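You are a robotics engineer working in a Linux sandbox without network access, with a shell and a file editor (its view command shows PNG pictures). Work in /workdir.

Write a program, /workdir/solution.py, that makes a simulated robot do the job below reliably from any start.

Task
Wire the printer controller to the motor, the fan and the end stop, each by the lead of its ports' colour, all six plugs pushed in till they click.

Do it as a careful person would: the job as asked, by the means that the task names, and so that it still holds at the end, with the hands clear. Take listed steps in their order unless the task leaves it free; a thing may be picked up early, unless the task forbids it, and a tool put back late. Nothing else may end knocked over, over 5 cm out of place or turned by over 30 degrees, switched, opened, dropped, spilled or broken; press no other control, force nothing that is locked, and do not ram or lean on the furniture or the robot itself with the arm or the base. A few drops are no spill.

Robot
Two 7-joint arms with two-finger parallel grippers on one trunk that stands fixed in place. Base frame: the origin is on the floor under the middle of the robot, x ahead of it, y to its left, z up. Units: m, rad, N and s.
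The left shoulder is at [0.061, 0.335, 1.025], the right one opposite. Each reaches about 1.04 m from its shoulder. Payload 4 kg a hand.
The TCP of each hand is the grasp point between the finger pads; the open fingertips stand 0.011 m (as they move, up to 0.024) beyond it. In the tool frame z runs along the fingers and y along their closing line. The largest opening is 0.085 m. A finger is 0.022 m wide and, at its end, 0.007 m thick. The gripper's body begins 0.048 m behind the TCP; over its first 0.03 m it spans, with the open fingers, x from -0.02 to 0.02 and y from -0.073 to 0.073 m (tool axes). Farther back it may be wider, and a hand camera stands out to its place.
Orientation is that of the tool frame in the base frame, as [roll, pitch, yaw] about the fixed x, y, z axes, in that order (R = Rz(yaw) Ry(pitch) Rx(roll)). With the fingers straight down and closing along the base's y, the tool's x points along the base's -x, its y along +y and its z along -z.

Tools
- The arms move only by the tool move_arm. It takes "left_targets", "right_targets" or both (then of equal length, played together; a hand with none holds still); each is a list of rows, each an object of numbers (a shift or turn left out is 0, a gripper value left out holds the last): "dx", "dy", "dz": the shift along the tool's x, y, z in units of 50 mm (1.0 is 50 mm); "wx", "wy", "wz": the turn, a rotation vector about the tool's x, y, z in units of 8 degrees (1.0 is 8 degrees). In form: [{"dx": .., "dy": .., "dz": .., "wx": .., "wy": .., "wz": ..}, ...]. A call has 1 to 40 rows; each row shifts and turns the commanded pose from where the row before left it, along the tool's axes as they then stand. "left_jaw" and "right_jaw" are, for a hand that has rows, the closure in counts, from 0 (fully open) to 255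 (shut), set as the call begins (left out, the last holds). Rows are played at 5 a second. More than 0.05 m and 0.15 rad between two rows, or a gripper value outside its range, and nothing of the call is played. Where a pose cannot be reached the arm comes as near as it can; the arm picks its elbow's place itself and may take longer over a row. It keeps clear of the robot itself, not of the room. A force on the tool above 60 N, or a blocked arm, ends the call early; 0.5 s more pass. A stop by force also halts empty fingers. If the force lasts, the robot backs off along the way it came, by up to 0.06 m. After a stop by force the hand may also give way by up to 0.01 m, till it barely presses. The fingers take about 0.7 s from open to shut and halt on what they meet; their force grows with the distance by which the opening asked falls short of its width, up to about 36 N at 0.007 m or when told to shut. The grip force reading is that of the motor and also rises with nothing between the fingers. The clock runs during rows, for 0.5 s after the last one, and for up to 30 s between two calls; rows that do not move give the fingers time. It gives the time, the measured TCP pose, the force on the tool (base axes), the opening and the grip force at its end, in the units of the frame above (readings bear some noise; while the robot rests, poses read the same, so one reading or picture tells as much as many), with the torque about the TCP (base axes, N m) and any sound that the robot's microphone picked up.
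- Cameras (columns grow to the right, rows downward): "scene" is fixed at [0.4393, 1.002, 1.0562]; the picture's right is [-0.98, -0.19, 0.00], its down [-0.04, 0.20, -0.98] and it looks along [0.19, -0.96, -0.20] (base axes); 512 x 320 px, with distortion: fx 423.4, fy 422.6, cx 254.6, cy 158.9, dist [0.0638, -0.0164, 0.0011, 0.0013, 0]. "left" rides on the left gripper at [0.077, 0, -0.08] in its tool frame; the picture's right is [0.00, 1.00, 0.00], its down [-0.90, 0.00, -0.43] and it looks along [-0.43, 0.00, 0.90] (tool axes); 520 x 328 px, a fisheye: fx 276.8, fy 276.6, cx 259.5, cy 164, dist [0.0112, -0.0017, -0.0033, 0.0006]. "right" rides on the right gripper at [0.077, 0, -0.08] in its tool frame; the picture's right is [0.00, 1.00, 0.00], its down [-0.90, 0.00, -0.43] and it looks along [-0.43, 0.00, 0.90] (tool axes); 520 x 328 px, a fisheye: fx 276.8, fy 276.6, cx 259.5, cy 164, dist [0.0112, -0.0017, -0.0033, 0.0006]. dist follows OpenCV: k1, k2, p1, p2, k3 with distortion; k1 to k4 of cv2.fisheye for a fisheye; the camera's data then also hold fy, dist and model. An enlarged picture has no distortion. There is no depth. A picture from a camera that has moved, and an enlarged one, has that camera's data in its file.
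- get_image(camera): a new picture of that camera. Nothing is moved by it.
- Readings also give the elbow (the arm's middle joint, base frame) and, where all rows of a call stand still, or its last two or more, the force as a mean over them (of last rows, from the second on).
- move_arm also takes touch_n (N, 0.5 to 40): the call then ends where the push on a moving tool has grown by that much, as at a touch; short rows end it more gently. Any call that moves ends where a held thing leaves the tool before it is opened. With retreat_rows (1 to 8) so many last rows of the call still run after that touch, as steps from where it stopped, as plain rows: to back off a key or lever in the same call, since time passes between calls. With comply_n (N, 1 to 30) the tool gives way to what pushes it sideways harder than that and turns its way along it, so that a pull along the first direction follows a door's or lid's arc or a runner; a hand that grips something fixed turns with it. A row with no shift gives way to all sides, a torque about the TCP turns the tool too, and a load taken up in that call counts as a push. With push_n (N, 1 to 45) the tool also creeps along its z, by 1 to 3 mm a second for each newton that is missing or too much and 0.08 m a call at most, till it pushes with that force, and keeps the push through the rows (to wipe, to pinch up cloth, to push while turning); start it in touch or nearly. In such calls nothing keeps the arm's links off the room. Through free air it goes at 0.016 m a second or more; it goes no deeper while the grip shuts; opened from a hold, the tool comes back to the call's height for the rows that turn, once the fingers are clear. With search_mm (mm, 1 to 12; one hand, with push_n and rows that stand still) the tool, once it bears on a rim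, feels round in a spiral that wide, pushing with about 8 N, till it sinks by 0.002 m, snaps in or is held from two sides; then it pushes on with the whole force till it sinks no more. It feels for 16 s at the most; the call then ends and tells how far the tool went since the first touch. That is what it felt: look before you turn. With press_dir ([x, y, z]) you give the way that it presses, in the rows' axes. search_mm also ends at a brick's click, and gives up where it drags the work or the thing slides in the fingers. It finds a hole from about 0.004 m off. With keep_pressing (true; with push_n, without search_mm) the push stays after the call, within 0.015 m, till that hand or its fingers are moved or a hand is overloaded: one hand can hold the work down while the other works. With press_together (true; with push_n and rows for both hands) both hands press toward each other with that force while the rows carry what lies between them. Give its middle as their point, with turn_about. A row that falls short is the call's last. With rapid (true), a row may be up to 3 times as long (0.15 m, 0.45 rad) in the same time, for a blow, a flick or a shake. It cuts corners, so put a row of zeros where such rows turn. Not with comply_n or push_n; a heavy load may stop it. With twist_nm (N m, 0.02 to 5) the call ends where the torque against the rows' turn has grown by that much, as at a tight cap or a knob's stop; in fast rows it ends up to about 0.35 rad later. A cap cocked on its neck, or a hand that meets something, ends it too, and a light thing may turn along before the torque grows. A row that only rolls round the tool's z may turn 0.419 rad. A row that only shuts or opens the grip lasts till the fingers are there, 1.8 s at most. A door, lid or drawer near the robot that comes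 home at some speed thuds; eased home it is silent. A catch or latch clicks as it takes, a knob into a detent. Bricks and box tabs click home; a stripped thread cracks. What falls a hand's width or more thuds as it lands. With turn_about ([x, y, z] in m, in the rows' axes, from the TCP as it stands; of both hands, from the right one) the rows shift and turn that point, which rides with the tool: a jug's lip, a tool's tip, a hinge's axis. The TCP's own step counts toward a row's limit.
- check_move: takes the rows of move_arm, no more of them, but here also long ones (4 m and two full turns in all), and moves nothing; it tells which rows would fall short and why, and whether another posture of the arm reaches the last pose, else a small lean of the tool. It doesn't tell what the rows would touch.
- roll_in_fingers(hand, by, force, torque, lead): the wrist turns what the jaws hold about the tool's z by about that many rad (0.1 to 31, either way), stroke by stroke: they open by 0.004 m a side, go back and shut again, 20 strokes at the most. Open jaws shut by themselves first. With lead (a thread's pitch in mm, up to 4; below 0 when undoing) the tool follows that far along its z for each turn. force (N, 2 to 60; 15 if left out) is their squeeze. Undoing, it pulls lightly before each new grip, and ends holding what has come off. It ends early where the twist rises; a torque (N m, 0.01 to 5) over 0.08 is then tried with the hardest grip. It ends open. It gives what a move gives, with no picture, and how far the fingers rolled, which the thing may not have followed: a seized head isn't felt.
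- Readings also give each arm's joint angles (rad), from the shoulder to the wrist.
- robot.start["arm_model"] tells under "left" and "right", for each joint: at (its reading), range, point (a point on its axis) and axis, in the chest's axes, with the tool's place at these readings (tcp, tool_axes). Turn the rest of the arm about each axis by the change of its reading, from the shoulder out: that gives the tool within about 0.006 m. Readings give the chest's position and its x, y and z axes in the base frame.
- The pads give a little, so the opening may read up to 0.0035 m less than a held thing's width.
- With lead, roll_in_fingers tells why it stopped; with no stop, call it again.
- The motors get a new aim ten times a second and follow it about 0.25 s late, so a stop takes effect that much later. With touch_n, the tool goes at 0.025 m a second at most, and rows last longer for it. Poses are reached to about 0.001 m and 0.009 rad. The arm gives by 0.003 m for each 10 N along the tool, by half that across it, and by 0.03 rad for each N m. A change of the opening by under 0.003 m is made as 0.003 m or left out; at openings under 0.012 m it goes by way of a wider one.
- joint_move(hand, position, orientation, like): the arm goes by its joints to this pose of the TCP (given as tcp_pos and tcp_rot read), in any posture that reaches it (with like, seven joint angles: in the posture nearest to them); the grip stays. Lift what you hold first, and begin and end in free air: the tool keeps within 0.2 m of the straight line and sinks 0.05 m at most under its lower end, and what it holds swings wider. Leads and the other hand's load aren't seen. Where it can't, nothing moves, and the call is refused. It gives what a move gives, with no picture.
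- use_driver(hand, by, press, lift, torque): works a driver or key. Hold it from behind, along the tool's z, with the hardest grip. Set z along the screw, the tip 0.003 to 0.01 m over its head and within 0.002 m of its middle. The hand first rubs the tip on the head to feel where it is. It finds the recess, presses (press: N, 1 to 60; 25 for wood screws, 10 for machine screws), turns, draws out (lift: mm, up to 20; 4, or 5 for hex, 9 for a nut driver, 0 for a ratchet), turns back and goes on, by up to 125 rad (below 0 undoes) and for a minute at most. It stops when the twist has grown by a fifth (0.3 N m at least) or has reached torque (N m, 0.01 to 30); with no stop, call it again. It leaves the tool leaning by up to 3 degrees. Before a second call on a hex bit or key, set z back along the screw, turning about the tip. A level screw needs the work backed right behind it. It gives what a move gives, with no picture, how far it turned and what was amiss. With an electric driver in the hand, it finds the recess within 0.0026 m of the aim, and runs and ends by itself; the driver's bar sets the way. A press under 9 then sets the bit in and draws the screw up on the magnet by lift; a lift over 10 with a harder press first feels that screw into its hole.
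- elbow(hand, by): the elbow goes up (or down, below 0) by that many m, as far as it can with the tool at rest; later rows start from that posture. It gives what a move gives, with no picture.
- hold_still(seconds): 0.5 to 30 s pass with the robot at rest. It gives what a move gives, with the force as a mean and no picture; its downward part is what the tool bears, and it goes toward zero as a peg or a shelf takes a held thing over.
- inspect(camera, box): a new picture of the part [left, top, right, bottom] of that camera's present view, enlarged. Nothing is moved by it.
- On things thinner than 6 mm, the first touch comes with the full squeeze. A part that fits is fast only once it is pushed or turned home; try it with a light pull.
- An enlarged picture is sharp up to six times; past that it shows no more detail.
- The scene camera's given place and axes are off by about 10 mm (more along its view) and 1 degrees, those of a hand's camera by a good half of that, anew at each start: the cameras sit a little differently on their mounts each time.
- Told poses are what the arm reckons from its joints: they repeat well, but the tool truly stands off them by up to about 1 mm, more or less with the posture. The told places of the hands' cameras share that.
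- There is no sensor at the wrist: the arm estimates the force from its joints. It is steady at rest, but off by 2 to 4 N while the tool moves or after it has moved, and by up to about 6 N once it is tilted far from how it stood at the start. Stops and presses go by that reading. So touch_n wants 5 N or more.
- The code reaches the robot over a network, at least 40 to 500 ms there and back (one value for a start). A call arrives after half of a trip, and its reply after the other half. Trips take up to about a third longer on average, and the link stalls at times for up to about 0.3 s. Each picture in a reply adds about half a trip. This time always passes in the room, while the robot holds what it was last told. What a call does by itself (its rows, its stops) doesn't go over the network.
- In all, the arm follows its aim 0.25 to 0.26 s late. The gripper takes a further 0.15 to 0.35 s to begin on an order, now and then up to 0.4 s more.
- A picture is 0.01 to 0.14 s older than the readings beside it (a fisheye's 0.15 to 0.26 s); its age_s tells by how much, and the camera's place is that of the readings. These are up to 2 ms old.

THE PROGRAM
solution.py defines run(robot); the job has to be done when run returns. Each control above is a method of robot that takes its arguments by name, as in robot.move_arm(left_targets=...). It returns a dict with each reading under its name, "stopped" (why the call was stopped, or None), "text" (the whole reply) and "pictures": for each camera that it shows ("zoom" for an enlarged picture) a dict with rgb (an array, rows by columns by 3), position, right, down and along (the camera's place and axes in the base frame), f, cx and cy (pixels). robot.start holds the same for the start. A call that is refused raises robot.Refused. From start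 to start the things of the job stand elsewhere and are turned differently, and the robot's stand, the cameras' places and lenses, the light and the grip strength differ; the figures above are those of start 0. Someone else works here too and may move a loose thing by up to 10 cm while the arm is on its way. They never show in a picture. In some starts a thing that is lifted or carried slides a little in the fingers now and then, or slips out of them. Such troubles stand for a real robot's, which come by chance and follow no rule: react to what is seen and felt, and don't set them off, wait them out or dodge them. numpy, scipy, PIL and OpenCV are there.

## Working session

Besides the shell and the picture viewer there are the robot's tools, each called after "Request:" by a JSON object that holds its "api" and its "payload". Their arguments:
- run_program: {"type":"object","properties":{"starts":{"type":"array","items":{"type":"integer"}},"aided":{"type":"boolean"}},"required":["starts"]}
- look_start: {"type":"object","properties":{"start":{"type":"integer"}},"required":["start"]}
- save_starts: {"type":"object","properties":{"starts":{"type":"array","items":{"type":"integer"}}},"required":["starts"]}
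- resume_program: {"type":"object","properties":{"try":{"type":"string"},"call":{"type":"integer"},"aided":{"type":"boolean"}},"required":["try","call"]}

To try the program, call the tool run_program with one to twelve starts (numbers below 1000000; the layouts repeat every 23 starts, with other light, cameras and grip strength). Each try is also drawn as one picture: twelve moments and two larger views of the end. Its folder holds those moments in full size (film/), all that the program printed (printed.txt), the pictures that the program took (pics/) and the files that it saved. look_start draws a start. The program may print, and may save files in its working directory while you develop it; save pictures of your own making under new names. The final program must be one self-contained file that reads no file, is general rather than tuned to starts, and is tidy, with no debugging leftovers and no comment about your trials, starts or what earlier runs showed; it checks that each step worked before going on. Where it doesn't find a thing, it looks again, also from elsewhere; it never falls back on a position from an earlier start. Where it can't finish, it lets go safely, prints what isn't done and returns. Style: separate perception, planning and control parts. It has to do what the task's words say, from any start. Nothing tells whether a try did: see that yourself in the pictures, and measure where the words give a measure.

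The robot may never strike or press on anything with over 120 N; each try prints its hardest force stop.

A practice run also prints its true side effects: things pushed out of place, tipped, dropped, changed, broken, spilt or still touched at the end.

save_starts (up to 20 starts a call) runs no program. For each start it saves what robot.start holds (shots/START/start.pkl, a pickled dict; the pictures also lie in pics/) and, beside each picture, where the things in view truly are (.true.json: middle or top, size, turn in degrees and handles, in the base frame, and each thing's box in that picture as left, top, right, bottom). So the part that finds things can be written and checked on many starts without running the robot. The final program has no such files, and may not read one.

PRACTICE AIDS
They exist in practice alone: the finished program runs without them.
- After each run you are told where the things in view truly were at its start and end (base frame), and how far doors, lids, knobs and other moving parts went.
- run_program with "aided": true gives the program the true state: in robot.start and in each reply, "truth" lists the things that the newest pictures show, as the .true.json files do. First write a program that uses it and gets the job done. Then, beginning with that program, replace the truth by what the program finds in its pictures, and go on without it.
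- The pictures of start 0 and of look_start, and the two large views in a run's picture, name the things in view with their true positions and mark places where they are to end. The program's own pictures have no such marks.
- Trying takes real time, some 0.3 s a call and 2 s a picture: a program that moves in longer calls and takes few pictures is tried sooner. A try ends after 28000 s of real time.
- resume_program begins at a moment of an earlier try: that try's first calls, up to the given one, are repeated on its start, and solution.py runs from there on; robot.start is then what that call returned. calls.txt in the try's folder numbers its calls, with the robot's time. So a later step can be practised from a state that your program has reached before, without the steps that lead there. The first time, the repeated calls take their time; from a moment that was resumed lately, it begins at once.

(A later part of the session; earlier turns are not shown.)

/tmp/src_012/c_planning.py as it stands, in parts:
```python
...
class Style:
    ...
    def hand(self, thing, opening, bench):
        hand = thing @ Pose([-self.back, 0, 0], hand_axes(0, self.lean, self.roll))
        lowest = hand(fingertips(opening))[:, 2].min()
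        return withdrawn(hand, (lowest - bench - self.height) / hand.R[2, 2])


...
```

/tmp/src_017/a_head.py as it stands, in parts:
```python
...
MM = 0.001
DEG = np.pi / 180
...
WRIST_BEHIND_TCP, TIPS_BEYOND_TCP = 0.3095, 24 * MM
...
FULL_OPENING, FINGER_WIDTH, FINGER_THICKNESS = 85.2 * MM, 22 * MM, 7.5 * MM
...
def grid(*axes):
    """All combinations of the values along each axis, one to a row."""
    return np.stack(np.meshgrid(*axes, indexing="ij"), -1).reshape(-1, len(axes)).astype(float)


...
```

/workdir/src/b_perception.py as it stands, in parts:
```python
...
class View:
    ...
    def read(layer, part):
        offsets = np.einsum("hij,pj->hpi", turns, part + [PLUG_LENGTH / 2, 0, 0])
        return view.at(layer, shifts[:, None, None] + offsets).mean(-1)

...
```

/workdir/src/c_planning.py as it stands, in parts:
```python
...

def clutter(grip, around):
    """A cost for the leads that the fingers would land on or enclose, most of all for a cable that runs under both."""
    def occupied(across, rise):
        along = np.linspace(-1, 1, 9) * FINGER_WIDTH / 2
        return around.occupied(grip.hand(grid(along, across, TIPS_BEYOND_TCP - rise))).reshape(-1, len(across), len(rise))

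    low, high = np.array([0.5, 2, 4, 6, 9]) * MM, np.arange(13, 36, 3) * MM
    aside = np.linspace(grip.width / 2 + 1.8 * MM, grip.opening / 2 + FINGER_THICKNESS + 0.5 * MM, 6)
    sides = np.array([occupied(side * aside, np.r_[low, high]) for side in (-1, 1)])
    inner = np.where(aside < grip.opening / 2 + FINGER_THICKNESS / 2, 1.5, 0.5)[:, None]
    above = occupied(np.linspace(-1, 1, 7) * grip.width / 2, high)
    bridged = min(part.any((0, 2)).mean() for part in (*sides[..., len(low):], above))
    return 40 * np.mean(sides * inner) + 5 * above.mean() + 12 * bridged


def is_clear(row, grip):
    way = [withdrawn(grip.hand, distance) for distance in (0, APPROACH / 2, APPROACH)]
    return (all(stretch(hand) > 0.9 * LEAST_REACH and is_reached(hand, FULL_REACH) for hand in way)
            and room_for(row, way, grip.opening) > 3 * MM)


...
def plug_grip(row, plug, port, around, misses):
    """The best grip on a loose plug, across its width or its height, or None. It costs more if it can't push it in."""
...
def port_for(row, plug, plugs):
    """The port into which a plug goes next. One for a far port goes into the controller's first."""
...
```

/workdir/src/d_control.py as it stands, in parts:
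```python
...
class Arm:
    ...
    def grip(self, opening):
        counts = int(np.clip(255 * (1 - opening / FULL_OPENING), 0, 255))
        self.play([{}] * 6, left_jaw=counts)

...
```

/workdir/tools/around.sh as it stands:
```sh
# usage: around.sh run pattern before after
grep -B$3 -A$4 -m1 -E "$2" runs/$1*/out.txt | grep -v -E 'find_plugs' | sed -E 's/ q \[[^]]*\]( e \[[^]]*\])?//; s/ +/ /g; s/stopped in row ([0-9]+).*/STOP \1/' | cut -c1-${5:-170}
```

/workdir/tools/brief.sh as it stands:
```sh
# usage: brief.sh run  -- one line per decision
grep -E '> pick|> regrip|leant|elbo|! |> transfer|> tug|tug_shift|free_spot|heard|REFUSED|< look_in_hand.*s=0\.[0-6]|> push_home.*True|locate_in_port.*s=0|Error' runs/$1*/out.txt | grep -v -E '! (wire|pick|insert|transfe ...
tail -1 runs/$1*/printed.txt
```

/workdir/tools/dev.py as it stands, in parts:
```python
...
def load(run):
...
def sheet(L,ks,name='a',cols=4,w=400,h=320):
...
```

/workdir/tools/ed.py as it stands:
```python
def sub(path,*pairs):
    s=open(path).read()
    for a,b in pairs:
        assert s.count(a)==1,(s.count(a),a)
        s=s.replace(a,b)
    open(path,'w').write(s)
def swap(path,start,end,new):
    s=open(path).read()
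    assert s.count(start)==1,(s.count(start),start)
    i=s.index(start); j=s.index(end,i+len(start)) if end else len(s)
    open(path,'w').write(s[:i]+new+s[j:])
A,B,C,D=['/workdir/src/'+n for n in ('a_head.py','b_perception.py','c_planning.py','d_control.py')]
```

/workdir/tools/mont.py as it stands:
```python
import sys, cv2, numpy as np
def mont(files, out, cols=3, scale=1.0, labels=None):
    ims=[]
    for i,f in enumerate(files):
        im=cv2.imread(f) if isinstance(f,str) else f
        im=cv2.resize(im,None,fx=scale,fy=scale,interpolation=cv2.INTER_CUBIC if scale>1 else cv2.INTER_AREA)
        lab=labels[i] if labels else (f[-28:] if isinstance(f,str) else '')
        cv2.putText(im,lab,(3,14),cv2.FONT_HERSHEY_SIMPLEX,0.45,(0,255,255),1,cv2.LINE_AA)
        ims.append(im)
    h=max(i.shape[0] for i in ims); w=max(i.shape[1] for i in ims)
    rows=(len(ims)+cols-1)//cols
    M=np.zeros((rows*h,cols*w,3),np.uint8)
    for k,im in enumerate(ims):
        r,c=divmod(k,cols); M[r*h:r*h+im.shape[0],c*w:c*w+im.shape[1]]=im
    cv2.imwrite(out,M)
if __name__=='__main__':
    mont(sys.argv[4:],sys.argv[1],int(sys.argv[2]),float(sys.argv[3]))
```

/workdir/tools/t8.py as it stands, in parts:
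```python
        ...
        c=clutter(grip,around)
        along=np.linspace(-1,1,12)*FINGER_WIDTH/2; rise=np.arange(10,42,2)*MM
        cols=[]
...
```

Request:
{"api": "resume_program", "payload": {"try": "018_start38", "call": 216}}

```text
start 38: the program ran to its end; ended at 541 s after 8 calls; force stops 0; side effects: none; picture: runs/019_start38/film.png
truly, at the start (base frame, m): blue lead middle [0.531, 0.35, 0.744]; blue plug middle [0.637, 0.369, 0.745], turned -107.0 degrees; blue plug middle [0.606, 0.273, 0.746], turned -108.0 degrees; red lead middle [0.568, 0.274, 0.743]; red plug middle [0.662, 0.325, 0.745], turned -89.0 degrees; red plug middle [0.663, 0.225, 0.745], turned -89.0 degrees; yellow lead middle [0.611, 0.108, 0.743]; yellow plug middle [0.713, 0.149, 0.745], turned -98.0 degrees; yellow plug middle [0.697, 0.04, 0.745], turned -98.0 degrees; two way terminal block middle [0.558, -0.2, 0.75], turned -82.0 degrees; red stepper driver middle [0.638, -0.05, 0.751], turned -94.0 degrees; purple stepper driver middle [0.638, -0.105, 0.751], turned -78.0 degrees; four way terminal block middle [0.558, -0.26, 0.75], turned -96.0 degrees; purple stepper driver middle [0.698, -0.05, 0.751], turned -99.0 degrees
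truly, at the end (base frame, m): blue lead middle [0.644, 0.386, 0.757]; blue plug middle [0.736, 0.44, 0.774], turned -90.0 degrees; blue plug middle [0.736, 0.33, 0.774], turned -90.0 degrees; red lead middle [0.646, 0.21, 0.758]; red plug middle [0.736, 0.28, 0.774], turned -90.0 degrees; red plug middle [0.736, 0.14, 0.774], turned -90.0 degrees; yellow lead middle [0.647, 0.147, 0.757]; yellow plug middle [0.736, 0.23, 0.774], turned -90.0 degrees; yellow plug middle [0.736, 0.065, 0.774], turned -90.0 degrees; purple stepper driver middle [0.698, -0.05, 0.751], turned -99.0 degrees; red stepper driver middle [0.638, -0.05, 0.751], turned -94.0 degrees; purple stepper driver middle [0.698, -0.105, 0.751], turned -84.0 degrees; purple stepper driver middle [0.638, -0.105, 0.751], turned -78.0 degrees; finned heat sink middle [0.558, -0.335, 0.748], turned -85.0 degrees; four way terminal block middle [0.558, -0.26, 0.75], turned -96.0 degrees
start 524.3 [725.6 229.1 794.8] [179.9  11.4 179.7] [3.2, -0.5, -0.7] 0.0156 ['heard: snap', "stopped in row 14 (left hand): the force on the tool changed by as much as was asked; the commanded pose now lies on the row's line, as far along as the tool got"]
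10 526.8 [725.7 229.  794.9] [179.8  11.2 179.8] [-10.2, 0.1, 1.9] 0.0156 []
still 528.2 [725.7 229.  794.9] [179.8  11.2 179.8] [-10.1, 0.1, 1.9] 0.0156 []
18 530.6 [727.2 229.1 795.2] [179.7  10.8 179.9] [-16.9, -0.1, 3.9] 0.0156 []
still 532.0 [727.2 229.1 795.2] [179.8  10.8 179.9] [-16.9, -0.1, 3.9] 0.0156 []
28 534.5 [727.5 229.1 795.1] [179.7  10.3 179.9] [-27.9, 0.7, 6.5] 0.0156 []
still 535.8 [727.5 229.1 795.1] [179.7  10.3 179.9] [-27.8, 0.7, 6.4] 0.0156 []
open 539.1 [727.5 229.1 795.2] [179.7  10.3 179.9] [-0.5, 0.2, -1.4] 0.0286 []
up 541.1 [721.5 229.4 871.7] [179.7  11.6 179.8] [0.3, -0.6, -0.4] 0.0286 []
```

```bash
cd /workdir && python3 -c "
exec(open('tools/dev.py').read())
ims=[]
for r,ks in (('018_start25',[141,143,145,151,154]),('018_start38',[108,110,113,115,131]),('018_start45',[198,200,202,208,211])):
    L=load(r)
    for k in ks:
        k=min(L,key=lambda q:abs(q-k)); L[(r,k)]=None; ims.append(L[k])
        del L[(r,k)]
sheet(dict(enumerate(ims)),range(len(ims)),cols=5,w=380,h=340)"
```

```text
(no output)
```

View /workdir/view/a.png

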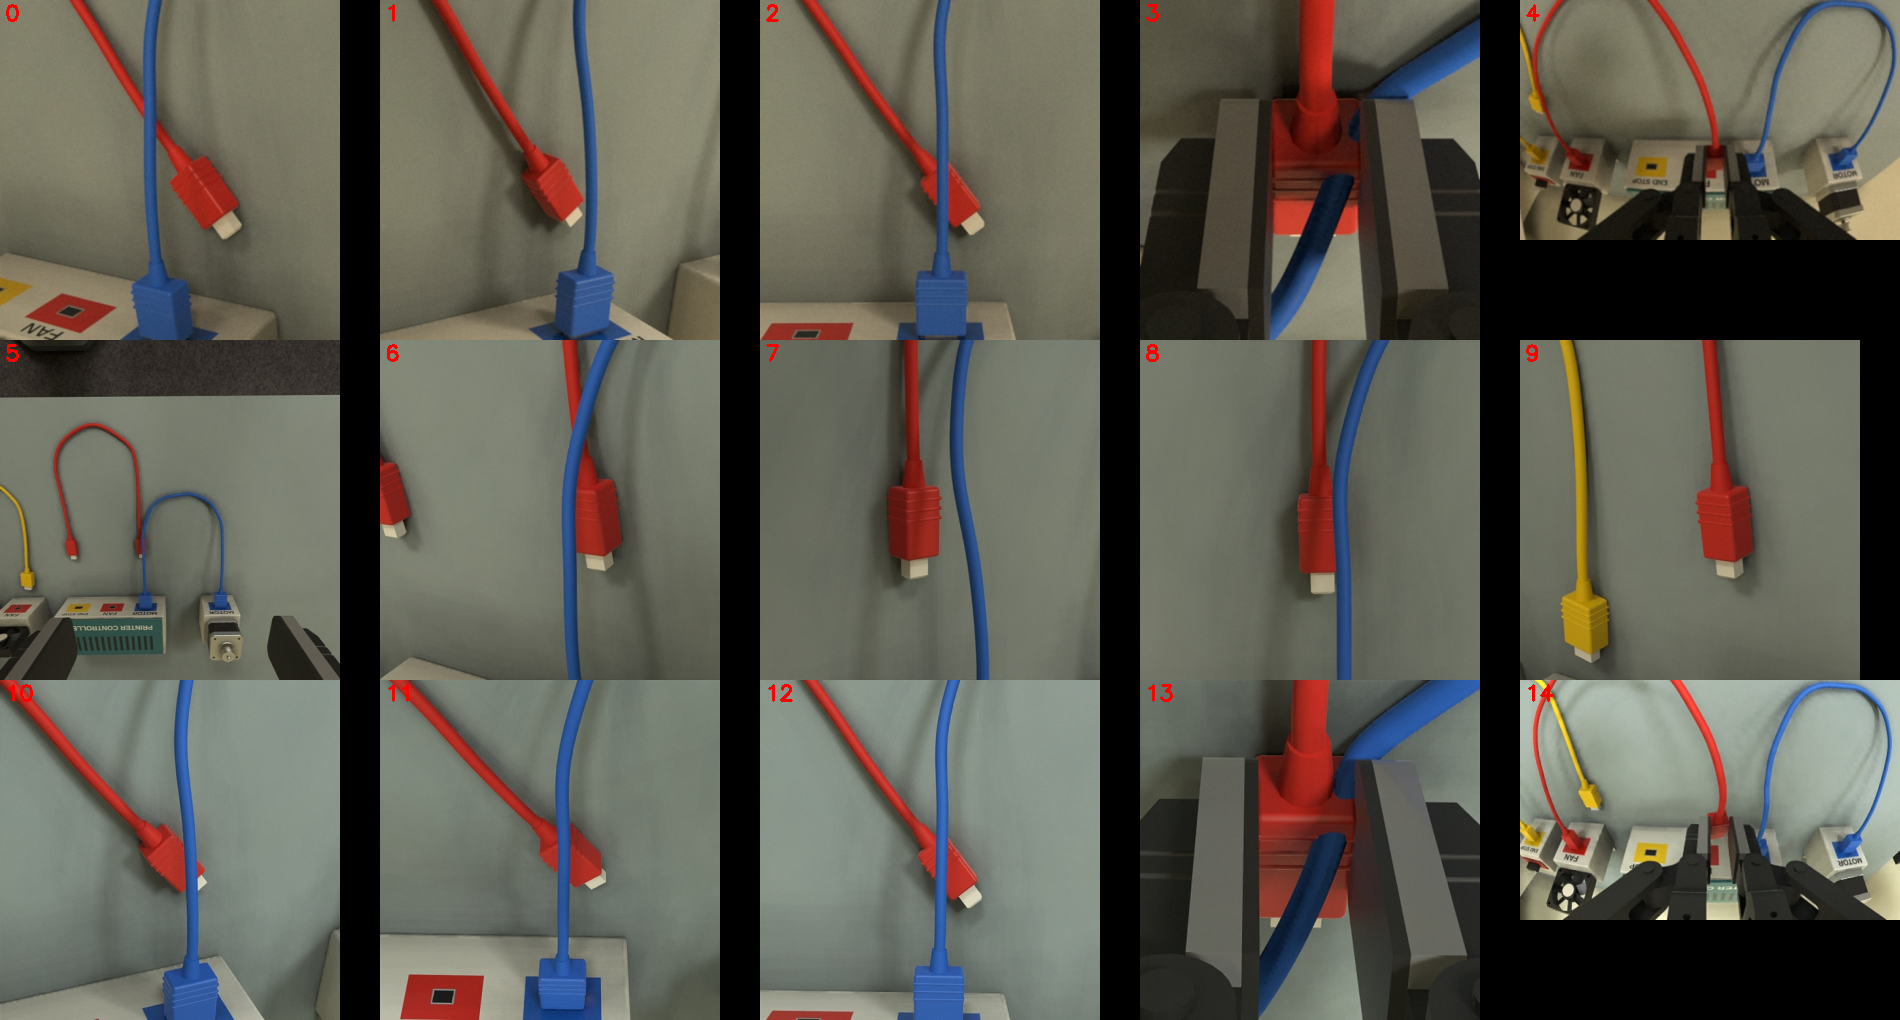

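```bash
cd /workdir && cat > /tmp/e.py <<'EOF'
exec(open('/workdir/tools/ed.py').read())
swap(C,'def clutter(grip, around):','def is_clear(','''def clutter(grip, around):
    """A cost for the leads that the fingers would land on, and for a raised cable that would be caught between them."""
    def occupied(across, rise):
        points = grid(np.linspace(-1, 1, 9) * FINGER_WIDTH / 2, across, TIPS_BEYOND_TCP - rise)
        return around.occupied(grip.hand(points)).reshape(-1, len(across), len(rise))

    low, high = np.array([0.5, 2, 4, 6, 9]) * MM, np.arange(13, 42, 2.5) * MM
    aside = np.linspace(grip.width / 2 + 1.8 * MM, grip.opening / 2 + FINGER_THICKNESS + 0.5 * MM, 6)
    inner = np.where(aside < grip.opening / 2 + FINGER_THICKNESS / 2, 1.5, 0.5)[:, None]
    landed_on = np.mean([occupied(side * aside, np.r_[low, high[::2]]) * inner for side in (-1, 1)])
    caught = occupied(np.linspace(-1, 1, 11) * (grip.opening / 2 + 1 * MM), high)
    return 40 * landed_on + min(0.3 * caught.sum(), 5)


''')
EOF
python3 /tmp/e.py; cat > /tmp/p.py <<'EOF'
s=open('/workdir/tools/t8.py').read()
a=s.index("        along=np.linspace"); 
s=s[:a]+'''        n=around.occupied(hand(grid(np.linspace(-1,1,9)*FINGER_WIDTH/2,np.linspace(-1,1,11)*(op/2+MM),TIPS_BEYOND_TCP-np.arange(13,42,2.5)*MM))).sum()
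        port=port_for(row,plug,[plug]); g=plug_grip(row,plug,port,around,[]) if c>0.3 else None
        if c>0.1: print(os.path.basename(d),ks,plug.colour,st,f'clutter {c:.2f} n={n}',res,'->',g and (round(g.style.back/MM,1),round(g.style.lean/DEG),round(g.style.roll/DEG),g.style.gap/MM,round(float(g.cost),1)))
'''
open('/workdir/tools/t8.py','w').write(s)
EOF
python3 /tmp/p.py; python3 tools/t8.py 015 016 017 018
```

```text
015_start1 [147, 149, 151] blue [16.5, 12.0, 0.0, 5.0, 1.0, 0.0] clutter 1.25 n=4 ['o18.0'] -> (16.5, 12, 0, 2.5, 0.6)
016_start0 [181, 184, 186] yellow [19.0, 25.0, 0.0, 5.0, 1.0, 1.55] clutter 6.72 n=16 ['o15.6', 's=0.94'] -> (19.0, 12, 0, 5.0, 5.2)
016_start13 [259, 261, 263] red [16.5, 18.0, 0.0, 5.0, 1.0, 0.31] clutter 0.19 n=0 ['o12.7', 's=1.00'] -> None
016_start13 [285, 287, 290] yellow [19.0, 18.0, 0.0, 5.0, 1.0, 0.66] clutter 5.00 n=84 ['o15.7', 's=0.60'] -> (16.5, 25, 0, 5.0, 5.7)
016_start17 [199, 201, 203] blue [22.0, 12.0, 0.0, 5.0, 1.0, 1.36] clutter 6.11 n=71 ['o18.0', 's=0.00'] -> (4.0, -10, 0, 2.5, 3.2)
016_start5 [285, 287, 289] yellow [19.0, 6.0, 0.0, 5.0, 4.0, 2.55] clutter 9.44 n=55 ['o15.5', 's=1.00'] -> (25.0, 0, 17, 2.5, 6.9)
017_start100 [143, 145, 148] blue [16.5, 12.0, 0.0, 5.0, 1.0, 1.28] clutter 6.38 n=17 ['o18.0', 's=0.47'] -> (14.0, 0, 0, 2.5, 2.4)
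017_start100 [203, 205, 207] red [22.0, 6.0, 0.0, 5.0, 1.0, 2.1] clutter 4.76 n=12 ['o12.7'] -> (4.0, 0, 0, 5.0, 2.4)
017_start173 [140, 142, 144] red [16.5, 18.0, 0.0, 5.0, 1.0, 0.48] clutter 5.67 n=55 ['o13.3', 's=0.20', "! pick Setback('the red lead did not come up freely')"] -> (-2.0, 6, -13, 2.5, 5.2)
017_start173 [169, 171, 173] red [16.5, 6.0, 0.0, 2.5, 1.0, 0.89] clutter 1.52 n=0 ["! pick Setback('the fingers came down on something')"] -> (14.0, 6, 0, 2.5, 1.6)
017_start26 [166, 168, 170] red [-2.0, 6.0, -20.0, 2.5, 0.0, 5.73] clutter 5.76 n=17 ['o0.0', "! pick Setback('the fingers did not close on the red plug alone')"] -> None
017_start26 [186, 188, 190] red [16.5, 12.0, 0.0, 2.5, 1.0, 0.59] clutter 6.43 n=55 ['o12.7', 's=1.00'] -> (22.0, 0, 0, 2.5, 6.6)
017_start76 [62, 64, 66] red [16.5, 12.0, 0.0, 5.0, 1.0, 0.0] clutter 1.80 n=6 ['o12.7', 's=1.00'] -> (16.5, 0, 0, 5.0, 1.2)
018_start25 [141, 143, 145] red [19.0, 25.0, 0.0, 5.0, 1.0, 2.01] clutter 5.40 n=41 ['o12.7', 's=0.64', "! pick Setback('the red lead did not come up freely')"] -> (19.0, 25, 0, 5.0, 6.5)
018_start27 [207, 209, 211] red [16.5, 12.0, 0.0, 5.0, 1.0, 0.6] clutter 5.40 n=20 ['o13.3', 's=0.89'] -> (16.5, 25, 0, 5.0, 0.9)
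018_start29 [94, 96, 98] blue [16.5, 12.0, 0.0, 5.0, 1.0, 0.09] clutter 3.30 n=11 ['o18.0', 's=0.83'] -> (14.0, 0, 0, 5.0, 0.6)
018_start35 [140, 142, 144] red [16.5, 12.0, 0.0, 5.0, 1.0, 0.95] clutter 5.39 n=33 ['o13.2', 's=0.00'] -> (10.0, -20, 0, 5.0, 2.3)
018_start35 [164, 166, 168] yellow [16.5, 25.0, 0.0, 5.0, 1.0, 1.25] clutter 5.00 n=59 ['o15.5', 's=0.63'] -> (14.0, 25, 0, 5.0, 5.6)
018_start38 [36, 38, 40] blue [16.5, 12.0, 0.0, 5.0, 1.0, 0.01] clutter 0.30 n=1 ['o18.0', 's=1.00'] -> None
018_start38 [110, 113, 115] red [16.5, 12.0, 0.0, 5.0, 1.0, 0.44] clutter 5.00 n=58 ['o13.3', "! pick Setback('the red lead did not come up freely')"] -> (16.5, 12, 0, 5.0, 5.0)
018_start38 [155, 157, 159] red [19.0, 12.0, 0.0, 5.0, 1.0, 0.57] clutter 0.20 n=0 ['o13.3', 's=1.00'] -> None
018_start41 [191, 193, 195] red [16.5, 6.0, 0.0, 5.0, 1.0, 2.2] clutter 6.11 n=126 ['o12.7', 's=0.59'] -> (14.0, 12, 0, 5.0, 6.2)
018_start45 [198, 200, 202] red [16.5, 18.0, 0.0, 5.0, 1.0, 2.5] clutter 5.98 n=114 ['o12.7', 's=0.51', "! pick Setback('the red lead did not come up freely')"] -> (16.5, 18, 0, 5.0, 6.2)
018_start49 [137, 139, 141] blue [16.5, 12.0, 0.0, 5.0, 1.0, 0.13] clutter 0.15 n=0 ["! pick Setback('the fingers came down on something')"] -> None
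```

```bash
cd /workdir && echo == 27; sh tools/around.sh 018_start27 '! insert' 75 1 150 | grep -E '#|!|> pick|< look_in|> regrip' | grep -v inspect; echo == 35; sh tools/around.sh 018_start35 '! check_hold' 28 1 190| grep -E '#|!|> pick|< look_in|> regrip'; echo == 41; sh tools/around.sh 018_start41 '! check_hold' 28 1 190| grep -E '#|!|> pick|< look_in|> regrip'
```

```text
== 27
 #53 t117 move 12 {'left_jaw': 0} <[677.1 518.5 866.3] [-148.3 10.4 177. ]> F [1.0, -0.7, -0.2] o 84.7
 #55 t119 elbo 0 {'hand': 'left', 'by': -0.036504528523899626} <[677.1 518.4 866.2] [-148.3 10.4 177. ]> F [0.7, 0.2, 0.3] o 84.7
 #56 t123 move 16 {'left_jaw': 0} <[707.6 368.5 854.8] [ 144.6 -4.2 -176.9]> F [-0.8, -1.0, -0.1] o 84.7
 #58 t126 move 11 {'left_jaw': 0} <[707.9 445.8 881.3] [-179.7 -5. -179.7]> F [-0.9, -1.3, -0.9] o 84.7
 > pick( Plug(blue <[681.99 440.97 744.71] [ 0. -0. -30.6]> s=0.75) Grip(Style(back 16.5 lean 12 roll 0 gap 5.0 h 1) cost 0.00 stretch 0.571 <[663.9 4
 #60 t132 move 11 {'left_jaw': 170} <[656.4 456.5 805.2] [179.9 12.1 149.5]> F [1.3, -1.7, -0.3] o 28.5
 #61 t134 move 10 {'touch_n': 8} <[661. 453.5 783.2] [179.9 12. 149.5]> F [-0.7, -0.1, 1.2] o 28.5
 #62 t136 move 4 {'touch_n': 8} <[662.2 452.1 777.5] [179.9 12. 149.1]> F [-0.7, -1.2, -1.3] o 28.5
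 #63 t138 move 6 {'touch_n': 6} <[663.5 451.9 765.6] [179.9 12. 149.6]> F [1.9, -0.5, 1.2] o 28.5
 #64 t140 move 6 {'left_jaw': 255} <[663.5 451.9 765.7] [179.9 12. 149.6]> F [1.6, -0.1, 0.8] o 18.1
 < look_in_hand Plug(blue <[-16.97 -0.59 25.08] [-180. -12. -180.]> s=1.00)
 #66 t144 move 5 {'touch_n': 12} <[646.3 462.6 809.3] [179.9 12. 149.6]> F [0.2, -0.3, -0.8] o 18.1
 #67 t149 move 11 {'touch_n': 10} <[670.1 440.3 793.8] [-179.7 12.1 -179.8]> F [0.9, -1.1, -1.0] o 18.1
 < look_in_hand Plug(blue <[-17.26 -0.3 25.25] [-180. -12.3 180. ]> s=1.00)
 #69 t151 move 5 {'touch_n': 12} <[699.3 440.2 793.6] [ 179.8 12. -179.9]> F [-0.4, 1.0, -2.0] o 18.1
 #70 t153 move 5 {'touch_n': 8} <[705.3 440.5 793.7] [ 179.8 12. -179.8]> F [-1.4, 0.7, -0.6] o 18.1
 #71 t154 move 4 {'touch_n': 8} <[710.6 441.1 794.2] [-179.7 12. -179.7]> F [-1.3, 0.4, -1.6] o 18.1
 #72 t156 move 4 {'touch_n': 8} <[714.4 440.1 794.2] [ 179.8 11.9 -179.8]> F [0.6, -1.7, -1.5] o 18.1
 #73 t159 move 21 {'touch_n': 21} <[719.7 440.7 794.6] [-179.9 11.6 -179.4]> F [-1.5, -1.5, 1.3] o 18.1 STOP 13
 #74 t164 move 20 {'touch_n': 40} <[695. 440.2 793.5] [-179.9 12.1 -179.5]> F [-0.3, 0.9, 0.1] o 18.1
 #75 t166 move 4 {'touch_n': 40} <[693.3 440.5 794.6] [-179.9 11.6 -179.5]> F [-0.7, -1.6, 0.1] o 18.1
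 #76 t168 move 7 {'touch_n': 12} <[670.9 440.3 794.1] [ 180. 11.8 -179.9]> F [-0.5, 1.1, -0.7] o 18.1
 < look_in_hand Plug(blue <[-17.22 -0.34 25.75] [180. -12.3 180. ]> s=1.00)
 #78 t170 move 5 {'touch_n': 12} <[698.9 440.2 794.1] [-180. 12.2 -179.9]> F [-1.0, 2.3, -0.8] o 18.1
 #79 t172 move 5 {'touch_n': 8} <[706.3 440.9 794.6] [ 180. 12.1 -179.4]> F [2.1, 0.4, -0.2] o 18.1
 #80 t173 move 4 {'touch_n': 8} <[710.2 440.4 793.8] [-180. 12.2 -179.9]> F [1.6, 0.9, -2.3] o 18.1
 #81 t175 move 4 {'touch_n': 8} <[714.6 440.1 794.6] [-180. 11.9 -179.6]> F [-0.1, -1.0, 0.8] o 18.1
 #82 t192 move 5 {'push_n': 22, 'search_mm': 4, 'press_dir': [-0.98, -0.0, 0.21]} <[720.1 439.2 794.8] [176.5 11.6 179.2]> F [-10.4, -6.3, 6.3] o 18.1
 #83 t194 move 5 <[717.2 443.9 791.7] [176. 11.6 179.5]> F [-0.2, -0.7, 0.5] o 18.1
 #84 t198 move 20 {'touch_n': 40} <[691.5 443.3 791.7] [176. 11.6 179.6]> F [0.3, 0.2, -0.3] o 18.1
 #85 t200 move 3 {'touch_n': 40} <[691.5 444.3 791.6] [176. 11.6 179.6]> F [1.0, -0.5, 0.4] o 18.1
 #86 t202 move 7 {'touch_n': 12} <[670.2 440. 794.3] [-180. 12.1 -179.8]> F [-1.0, -0.3, -0.4] o 18.1
 < look_in_hand Plug(blue <[-17.23 -0.03 25.77] [180. -13.2 180. ]> s=1.00)
 #88 t204 move 5 {'touch_n': 12} <[699. 440.1 793.3] [-180. 12.1 -179.8]> F [-0.2, -0.5, -0.6] o 18.1
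 #89 t206 move 5 {'touch_n': 8} <[705.6 440. 795. ] [-180. 12.1 -179.9]> F [-0.2, 1.2, -1.2] o 18.1
 #90 t208 move 4 {'touch_n': 8} <[711.1 440.5 793.4] [-180. 12.1 -179.9]> F [-0.4, 0.8, 0.3] o 18.1
 #91 t209 move 4 {'touch_n': 8} <[715. 440. 794.6] [ 179.9 12.1 -179.4]> F [-0.1, 0.5, 0.5] o 18.1
 #92 t226 move 5 {'push_n': 22, 'search_mm': 4, 'press_dir': [-0.98, -0.01, 0.21]} <[719.5 437.9 794.4] [175.7 11.7 179.7]> F [-6.8, -2.6, 3.7] o 18.1
 #93 t231 move 20 {'touch_n': 40} <[697.4 437.9 792.9] [175.7 12.1 179.7]> F [-0.9, -1.0, -0.2] o 18.1
 #94 t233 move 5 {'touch_n': 40} <[693.1 437.3 795.1] [175.7 11.6 179.6]> F [0.4, -0.4, -0.4] o 18.1
 ! insert Setback("the plug did not click into the motor's blue port")
== 35
 < look_in_hand Plug(yellow <[-14.69 0.19 30.94] [-180. -25.1 -180. ]> s=0.63)
 #175 t427 move 5 {'touch_n': 12} <[655.1 152.1 807.5] [-179.8 25.1 169.7]> F [0.2, -0.2, -0.7] o 15.5
 #176 t434 move 8 {'touch_n': 10} <[665.8 231.2 795.5] [ 179.9 25.3 -179.7]> F [1.4, -1.5, 1.9] o 15.5
 #177 inspect [217, 173, 305, 261]
 < look_in_hand Plug(yellow <[-11.49 0.25 26.8 ] [-180. -28.5 -180. ]> s=0.59)
 #178 t438 move 6 {'touch_n': 12} <[698. 231.1 792.1] [179.9 28.6 179.6]> F [-0.1, -1.7, -0.5] o 15.5
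 #179 t440 move 5 {'touch_n': 8} <[704.8 230.6 791.2] [179.9 28.6 179.6]> F [0.2, -2.8, 1.4] o 15.5
 #180 t442 move 4 {'touch_n': 8} <[709.7 230.3 791.5] [-179.7 28.3 -179.7]> F [0.0, -1.9, 0.7] o 15.5
 #181 t443 move 4 {'touch_n': 8} <[712.2 231. 791.5] [-180. 28.5 -180. ]> F [-3.5, -3.1, 0.8] o 15.5
 #182 t446 move 22 {'touch_n': 21} <[711.9 230.8 792.4] [ 179.9 28.2 -179.9]> F [-2.0, -2.4, 3.3] o 15.5 STOP 10
 #183 t451 move 20 {'touch_n': 40} <[686.5 230.8 791.4] [179.7 28.5 179.9]> F [1.5, -3.2, 1.4] o 15.5
 #184 t452 move 3 {'touch_n': 40} <[685.6 231.3 792.6] [-179.9 28.2 -179.9]> F [0.7, -1.3, 0.2] o 15.5
 #185 t454 move 6 {'touch_n': 12} <[670. 230.3 792.3] [-179.9 28.2 -179.9]> F [2.0, -2.8, 0.9] o 15.5
 #186 inspect [217, 174, 305, 262]
 < look_in_hand Plug(yellow <[-7.25 0.3 21.51] [-179.9 -29.5 -180. ]> s=0.62)
 ! check_hold Setback('the yellow plug slid too far in the fingers')
 ! insert Setback('the yellow plug slid too far in the fingers')
== 41
 #195 inspect [175, 36, 324, 183]
 > pick( Plug(red <[560.04 183.61 746.19] [ 0. -0. 133.3]> s=0.80) Grip(Style(back 16.5 lean 6 roll 0 gap 5.0 h 1) cost 2.20 stretch 0.568 <[572.82 170.02 766.71] [180. 6. -46.7]>) )
 #196 t452 move 12 {'left_jaw': 186} <[575.3 166.7 806.1] [-179.9 6.1 -46.7]> F [1.0, 1.0, 0.8] o 23.6
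 #197 t455 move 10 {'touch_n': 8} <[573.9 168.9 784.8] [-179.9 6.1 -46.7]> F [-0.3, 0.3, 0.2] o 23.6
 #198 t457 move 5 {'touch_n': 8} <[573.3 169.5 778.3] [-179.9 6.1 -46.7]> F [0.8, 1.4, 1.1] o 23.6
 #199 t459 move 6 {'touch_n': 6} <[573. 169.8 766.7] [179.6 6.1 -46.7]> F [1.0, 1.4, -0.1] o 23.6
 #200 t461 move 6 {'left_jaw': 255} <[573. 170. 766.7] [179.6 6.1 -46.8]> F [1.2, 1.7, 0.0] o 12.7
 #201 inspect [212, 182, 300, 270]
 < look_in_hand Plug(red <[-15.27 0.09 22.27] [180. -6.1 180. ]> s=0.59)
 #202 t464 move 5 {'touch_n': 12} <[585. 158.6 810.5] [179.6 6.1 -46.8]> F [-0.3, 1.2, -1.6] o 12.7
 #203 t470 move 13 {'touch_n': 10} <[619.6 176.1 794.4] [-179.8 6.1 -89.7]> F [0.0, 0.8, -0.1] o 12.7
 #204 inspect [212, 180, 300, 268]
 < look_in_hand Plug(red <[-14.55 0.29 17.51] [179.9 29.1 179.9]> s=0.54)
 ! check_hold Setback('the red plug slid too far in the fingers')
 ! insert Setback('the red plug slid too far in the fingers')
```

```bash
cd /workdir && for s in 39 42; do echo == $s; sh tools/around.sh 018_start$s '! regrip' 36 1 190 | grep -E '#|!|> pick|< look_in|> regrip|='; done; echo == 49;  sh tools/brief.sh 018_start49 190 | grep -v -E 'elbo|locate_in'; grep -B3 '! lower_onto' runs/018_start49/out.txt | cut -c1-130
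```

```text
== 39
 #37 inspect [186, 35, 314, 176]
 #38 t82 elbo 0 {'hand': 'left', 'by': -0.06368969911189049} <[740.8 163.9 859.7] [-145.2 -4. -92.7]> F [-0.2, 1.3, -1.0] o 85.3
 #39 t84 move 9 {'left_jaw': 0} <[795.7 169.5 882.8] [-169.9 -7.4 -91.3]> F [0.3, -0.2, -1.3] o 85.3
 #40 inspect [179, 34, 320, 181]
 = locate_loose() -> Plug(yellow <[815.73 146.3 746.59] [ -0. -0. 125.3]> s=0.89) 1.2s
 < look_closely Plug(yellow <[815.73 146.3 746.59] [ -0. -0. 125.3]> s=0.89)
 = plug_grip() -> Grip(Style(back 16.5 lean -20 roll 0 gap 5.0 h 1) cost 1.88 stretch 0.708 <[820.68 139.31 768.4 ] [-180. -20. -54.7]>) 0.3s
 > pick( Plug(yellow <[815.73 146.3 746.59] [ -0. -0. 125.3]> s=0.89) Grip(Style(back 16.5 lean -20 roll 0 gap 5.0 h 1) cost 1.88 stretch 0.708 <[820.68 139.31 768.4 ] [-180. -20. -54.7]>) )
 #41 t90 move 12 {'left_jaw': 178} <[813.1 150.8 806.4] [-179.7 -19.8 -54.7]> F [-1.3, -0.2, -1.1] o 25.2
 #42 t93 move 10 {'touch_n': 8} <[817.2 143.7 785.1] [179.9 -20.1 -54.6]> F [-0.5, -0.9, -0.7] o 25.2
 #43 t94 move 4 {'touch_n': 8} <[817.9 143.3 779.7] [179.9 -20.1 -54.6]> F [-0.6, -0.6, -1.0] o 25.2
 #44 t96 move 7 {'touch_n': 6} <[820.9 139.4 768. ] [179.9 -20.1 -54.6]> F [-0.5, -0.2, -1.7] o 25.2
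 > close_on( Plug(yellow <[815.73 146.3 746.59] [ -0. -0. 125.3]> s=0.89) Grip(Style(back 16.5 lean -20 roll 0 gap 5.0 h 1) cost 1.88 stretch 0.708 <[820.68 139.31 768.4 ] [-180. -20. -54.7]
 #45 t99 move 6 {'left_jaw': 255} <[821. 139.3 768.2] [-180. -20.2 -54.6]> F [-0.5, -0.3, -1.4] o 15.5
 #46 inspect [223, 185, 311, 277]
 < look_in_hand Plug(yellow <[-16.17 -0.31 17.08] [-180. 20.2 -180. ]> s=0.92)
 #47 t102 move 5 {'touch_n': 12} <[820.3 140.7 809.5] [-180. -20.1 -54.6]> F [0.1, -0.2, -1.8] o 15.5
 > regrip( )
 > bring_down( to_stay=False)
 = free_spot() -> <[758.11 168.04 746.59] [ 0. 0. 70.1]> 0.2s
 #48 t108 move 14 {'touch_n': 10} <[752.8 159.8 813.6] [-175.8 -19.6 -111.4]> F [-1.0, -1.3, -0.3] o 15.5
 #49 get_image 
 = free_spot() -> <[758.11 168.04 746.59] [ 0. 0. 70.1]> 0.5s
 #50 t112 move 7 {'touch_n': 10} <[753.3 159.9 788.1] [-175.8 -19.6 -111.4]> F [-1.5, -0.3, -0.7] o 15.5
 #51 t114 move 9 {'touch_n': 7} <[753.5 160.2 769.2] [-175.9 -19.6 -111.4]> F [-1.4, -0.4, -0.6] o 15.5
 #52 t116 move 6 {'left_jaw': 190} <[753.5 160.1 769.4] [-175.8 -19.6 -111.4]> F [-1.4, -0.6, -0.3] o 21.6
 #53 inspect [222, 161, 310, 296]
 = locate_released() -> None 0.6s
 ! regrip Setback('the yellow plug did not stay between the fingers')
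== 42
 #36 t76 move 11 {'left_jaw': 0} <[739.3 294.9 862.9] [-144.9 -4.2 -92.8]> F [0.3, 0.1, -1.5] o 85.3
 #37 inspect [188, 36, 306, 167]
 #38 t78 move 9 {'left_jaw': 0} <[799.1 296.7 887.9] [-170.8 -5.4 -90.6]> F [-0.1, 1.2, -0.8] o 85.3
 #39 inspect [186, 35, 313, 173]
 = locate_loose() -> Plug(yellow <[819.87 279.05 746.38] [ -0. -0. 111.1]> s=0.91) 0.1s
 < look_closely Plug(yellow <[819.87 279.05 746.38] [ -0. -0. 111.1]> s=0.91)
 = plug_grip() -> Grip(Style(back 16.5 lean -20 roll 0 gap 5.0 h 1) cost 1.88 stretch 0.727 <[822.95 271.07 768.2 ] [-180. -20. -68.9]>) 0.3s
 > pick( Plug(yellow <[819.87 279.05 746.38] [ -0. -0. 111.1]> s=0.91) Grip(Style(back 16.5 lean -20 roll 0 gap 5.0 h 1) cost 1.88 stretch 0.727 <[822.95 271.07 768.2 ] [-180. -20. -68.9]>) 
 #40 t82 move 9 {'left_jaw': 178} <[818. 283.1 805.2] [-180. -20.2 -69.1]> F [0.4, 1.5, -0.7] o 25.2
 #41 t84 move 10 {'touch_n': 8} <[820.2 277.4 785.2] [180. -20.2 -68.7]> F [0.2, 1.1, -1.2] o 25.2
 #42 t86 move 5 {'touch_n': 8} <[821.9 274.9 779.6] [-179.7 -19.8 -68.8]> F [-0.1, 0.0, -1.2] o 25.2
 #43 t88 move 7 {'touch_n': 6} <[822.8 270.9 767.5] [179.5 -20. -68.6]> F [-0.5, -0.1, -0.7] o 25.2
 > close_on( Plug(yellow <[819.87 279.05 746.38] [ -0. -0. 111.1]> s=0.91) Grip(Style(back 16.5 lean -20 roll 0 gap 5.0 h 1) cost 1.88 stretch 0.727 <[822.95 271.07 768.2 ] [-180. -20. -68.9
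 #44 t90 move 6 {'left_jaw': 255} <[823.1 271. 768.2] [179.5 -20. -69.1]> F [-0.4, -0.1, -1.4] o 15.6
 #45 inspect [221, 187, 309, 281]
 < look_in_hand Plug(yellow <[-15.96 -0.74 17.41] [-180. 20. -180.]> s=1.00)
 #46 t93 move 5 {'touch_n': 12} <[822.7 272.5 809.6] [179.5 -20. -69.1]> F [-1.7, 1.0, -2.3] o 15.6
 > regrip( )
 > bring_down( to_stay=False)
 = free_spot() -> <[788.46 299.03 746.38] [ 0. 0. 70.]> 0.2s
 #47 t98 move 12 {'touch_n': 10} <[780.6 291.1 812.2] [-169.7 -16.5 -112.9]> F [0.0, 0.9, -0.1] o 15.6
 #48 get_image 
 = free_spot() -> <[788.46 299.03 746.38] [ 0. 0. 70.]> 0.5s
 #49 t101 move 7 {'touch_n': 10} <[780.5 290.8 787. ] [-170.2 -16.6 -113.3]> F [-0.4, 1.5, -0.1] o 15.6
 #50 t102 move 8 {'touch_n': 7} <[781. 291.3 786.6] [-169.9 -16.1 -112.9]> F [0.1, 1.4, 0.2] o 15.6 STOP 4
 #51 t105 move 6 {'left_jaw': 190} <[781.1 291.1 786.7] [-170.4 -16.3 -113.2]> F [-0.8, 1.5, 1.2] o 22.1
 #52 inspect [223, 156, 311, 280]
 = locate_released() -> None 0.4s
 ! regrip Setback('the yellow plug did not stay between the fingers')
== 49
> pick( (yellow <[761.56 244.47  84.8]> s=1.00) (back 16.5 lean 12 roll 0 gap 5.0 h 1) cost 0.00 stretch 0.716
#52 t118 move 15 {'touch_n': 13.900403826545226} <[670.2 328.5 796.1] [179.6 11.1 -90.5]> F [-3.4, -27.5, -0.6] o 15.5 heard: snap
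> transfer( controller/yellow <[670.23 348.06 774.61] [ 0. 0. 90.]> end stop/yellow )
#62 t142 T40 <[661.5 302.4 788.8] [-145.7 9.8 -83.7]> F [-0.7, -0.4, -0.9] o 18.7 heard: pop
#72 t172 move 12 {'touch_n': 13.100553313276372} <[825.6 332. 788.2] [-145.8 9.4 -83.9]> F [-3.0, -30.2, -3.7] o 18.7 heard: snap
> pick( (blue <[408.4 303.91  61.6]> s=0.95) (back 16.5 lean 12 roll 0 gap 5.0 h 1) cost 0.00 stretch 0.327
#103 t239 move 15 {'touch_n': 28.200013522698764} <[460.3 327.8 796.6] [-180. 11.4 -90. ]> F [-3.0, -17.1, -2.4] o 18.0 heard: snap
> pick( (red <[582.93 290.12  65.6]> s=1.00) (back 16.5 lean 12 roll 0 gap 5.0 h 1) cost 0.00 stretch 0.504
#129 t303 move 15 {'touch_n': 18.901644581297834} <[760.1 327.1 795.8] [180. 10.6 -90.4]> F [-4.1, -23.5, 1.3] o 13.3 heard: snap
> pick( (blue <[602.87 307.21  72.1]> s=0.95) (back 16.5 lean 12 roll 0 gap 5.0 h 1) cost 0.13 stretch 0.529
! lower_onto Setback('the fingers came down on something')
> pick( (blue <[602.94 307.27  72.1]> s=0.93) (back 16.5 lean 0 roll 0 gap 5.0 h 1) cost 1.42 stretch 0.542
! lower_onto Setback('the fingers came down on something')
> pick( (blue <[603.15 307.64  71.8]> s=0.95) (back 16.5 lean 0 roll 0 gap 5.0 h 4) cost 2.98 stretch 0.542
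#191 t421 T21 <[570.3 332.8 798.5] [180. -1.1 -90.1]> F [-3.1, -14.6, 3.9] o 18.0 heard: snap
> pick( (red <[527.11 306.94  140.]> s=0.93) (back 16.5 lean 0 roll 0 gap 2.5 h 4) cost 0.83 stretch 0.484
#216 t476 T21 <[620.1 332. 797.8] [179.9 -1.1 -90.3]> F [-7.5, -15.6, 3.0] o 13.0 heard: snap
> pick( (yellow <[628.79 288.99  133.3]> s=0.90) (back 16.5 lean 12 roll 0 gap 5.0 h 1) cost 0.00 stretch 0.637
#243 t534 move 15 {'touch_n': 15.000434876771255} <[670.3 328.5 796.1] [-180. 11. -90.4]> F [-4.6, -25.6, 2.7] o 15.5 heard: snap
Done: all six plugs clicked and are seen to be home.
     #143 t331 move 10 {'touch_n': 8} <[596.  282.9 785. ] [-179.9   11.9 -107.7]> F [-0.7, -0.3, 3.4] o 28.4 q [0.9, 1.3, 1.4, 1.
     #144 t332 move 5 {'touch_n': 8} <[595.3 284.9 778.8] [ 179.8   12.  -108.1]> F [0.1, -0.8, 1.8] o 28.4 q [0.9, 1.3, 1.4, 1.6,
     #145 t334 move 6 {'touch_n': 6} <[596.2 285.9 773.8] [-179.8   11.9 -108.1]> F [-0.6, 1.2, 0.8] o 28.4 q [0.8, 1.3, 1.4, 1.6,
   ! lower_onto Setback('the fingers came down on something')
--
     #161 t362 move 10 {'touch_n': 8} <[597.5 292.3 783.8] [-180.    -0.1 -107.7]> F [-2.4, 1.5, 2.4] o 28.1 q [0.7, 1.2, 1.3, 1.5
     #162 t364 move 5 {'touch_n': 8} <[598.1 291.2 778.2] [-179.9    0.4 -108.2]> F [-1.4, 0.7, 1.8] o 28.1 q [0.7, 1.2, 1.3, 1.5,
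     #163 t366 move 7 {'touch_n': 6} <[598.7 292.5 770.2] [-179.9   -0.1 -108.2]> F [-3.5, -0.2, 3.4] o 27.7 q [0.7, 1.2, 1.3, 1.5
   ! lower_onto Setback('the fingers came down on something')
```

```bash
cd /workdir && sh tools/brief.sh 018_start27 230 | grep -v -E 'elbo' | head -20; grep -E '#(82|92) ' runs/018_start27/out.txt | cut -c150-600; grep calibrate runs/018_start27/out.txt | cut -c1-600; python3 -c "
exec(open('tools/dev.py').read())
ims=[]
for r,ks in (('018_start27',[65,68,77,87,95]),('018_start39',[46,49,53]),('018_start42',[48,52]),('018_start49',[137,139,141]),('018_start35',[177,186])):
    L=load(r)
    for k in ks:
        k=min(L,key=lambda q:abs(q-k)); ims.append(L[k])
sheet(dict(enumerate(ims)),range(len(ims)),cols=5,w=380,h=340)"
```

```text
> tug( (yellow <[755.17 191.62 744.72] [-0. -0. 36.3]> s=0.98) )
= free_spot() -> <[707.54 182.73 744.72] [0. 0. 0.2]> 0.2s
= tug_shift() -> [-50. -10. 0.] 0.0s
> pick( (blue <[681.99 440.97 744.71] [ 0. -0. -30.6]> s=0.75) (back 16.5 lean 12 roll 0 gap 5.0 h 1) cost 0.00 stretch 0.571
> push_home( motor/blue feel=True)
> push_home( motor/blue feel=True)
! insert Setback("the plug did not click into the motor's blue port")
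= free_spot() -> <[686.42 442.64 744.72] [0. 0. 0.2]> 0.3s
= free_spot() -> <[686.42 442.64 744.72] [0. 0. 0.2]> 0.6s
> pick( (blue <[685.58 440.64 744.72] [ 0. -0. -12.9]> s=0.88) (back 16.5 lean 12 roll 0 gap 5.0 h 1) cost 0.00 stretch 0.559
#127 t304 move 15 {'touch_n': 30.002179015615674} <[726.3 440.6 794.7] [-179.7 10.9 -179.6]> F [-24.7, -3.3, 4.5] o 18.1 heard: snap
> pick( (red <[687.74 223.06 744.72] [ 0. 0. -2.5]> s=0.98) (back 16.5 lean 12 roll 0 gap 5.0 h 1) cost 0.00 stretch 0.554
< look_in_hand (red <[-16.91 -0.38 25.98] [-180. -12. -180.]> s=0.62)
#152 t360 T21 <[725.7 140.5 794.9] [-179.8 11.7 -179.7]> F [-2.5, -1.7, -0.2] o 12.9 heard: snap STOP
> pick( (yellow <[689.62 278.59 744.71] [-0. -0. 34.8]> s=0.90) (back 16.5 lean 12 roll 0 gap 5.0 h 1) cost 0.00 stretch 0.570
#176 t412 T21 <[726.5 230.3 794.7] [ 179.9 11.7 -180. ]> F [-1.4, 0.8, 1.5] o 15.5 heard: snap STOP
> pick( (blue <[641.18 336.37 744.71] [ 0. -0. -27.6]> s=0.75) (back 16.5 lean 12 roll 0 gap 5.0 h 1) cost 0.00 stretch 0.510
#201 t470 T21 <[726.1 330.5 794.9] [-179.8 11.3 -179.6]> F [-1.9, 0.0, 0.3] o 18.1 heard: snap STOP
> pick( (red <[693.87 327.28 744.72] [ 0. -0. 39.2]> s=0.65) (back 16.5 lean 12 roll 0 gap 5.0 h 1) cost 0.60 stretch 0.572
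#225 t524 T21 <[727.6 280.4 794.3] [ 179.6 11.7 -179.7]> F [-1.8, -0.3, 0.7] o 12.9 heard: snap STOP
o 18.1 q [0.4, 1.3, 1.4, 1.2, 1.7, -1.3, 0.9] e [0.45, 0.19, 1.12] the left tool went since the first touch: [0.0007, -0.0017, 0.0]
o 18.1 q [0.4, 1.3, 1.4, 1.2, 1.8, -1.3, 0.8] e [0.44, 0.19, 1.13] the left tool went since the first touch: [0.0004, -0.0021, -0.0002]
     = calibrate() -> [<[ 1.8  -5.27 -5.78] [0.4 0.3 0.1]>, Row controller<[747.48 280.13 772.87] [0.  0.  0.2]> motor<[747.21 440.29 772.96] [0.  0.  0.2]> fan<[747.33 140.62 773.21] [0.  0.  0.2]> end stop<[747.25  65.51 773.43] [0.  0.  0.2]>, [0.05 0.06 0.24 0.05 0.06 0.09 0.13 0.36 0.26 0.23 0.05 0.06 0.09 0.1  0.06 0.07 0.02 0.03]] 0.2s
```

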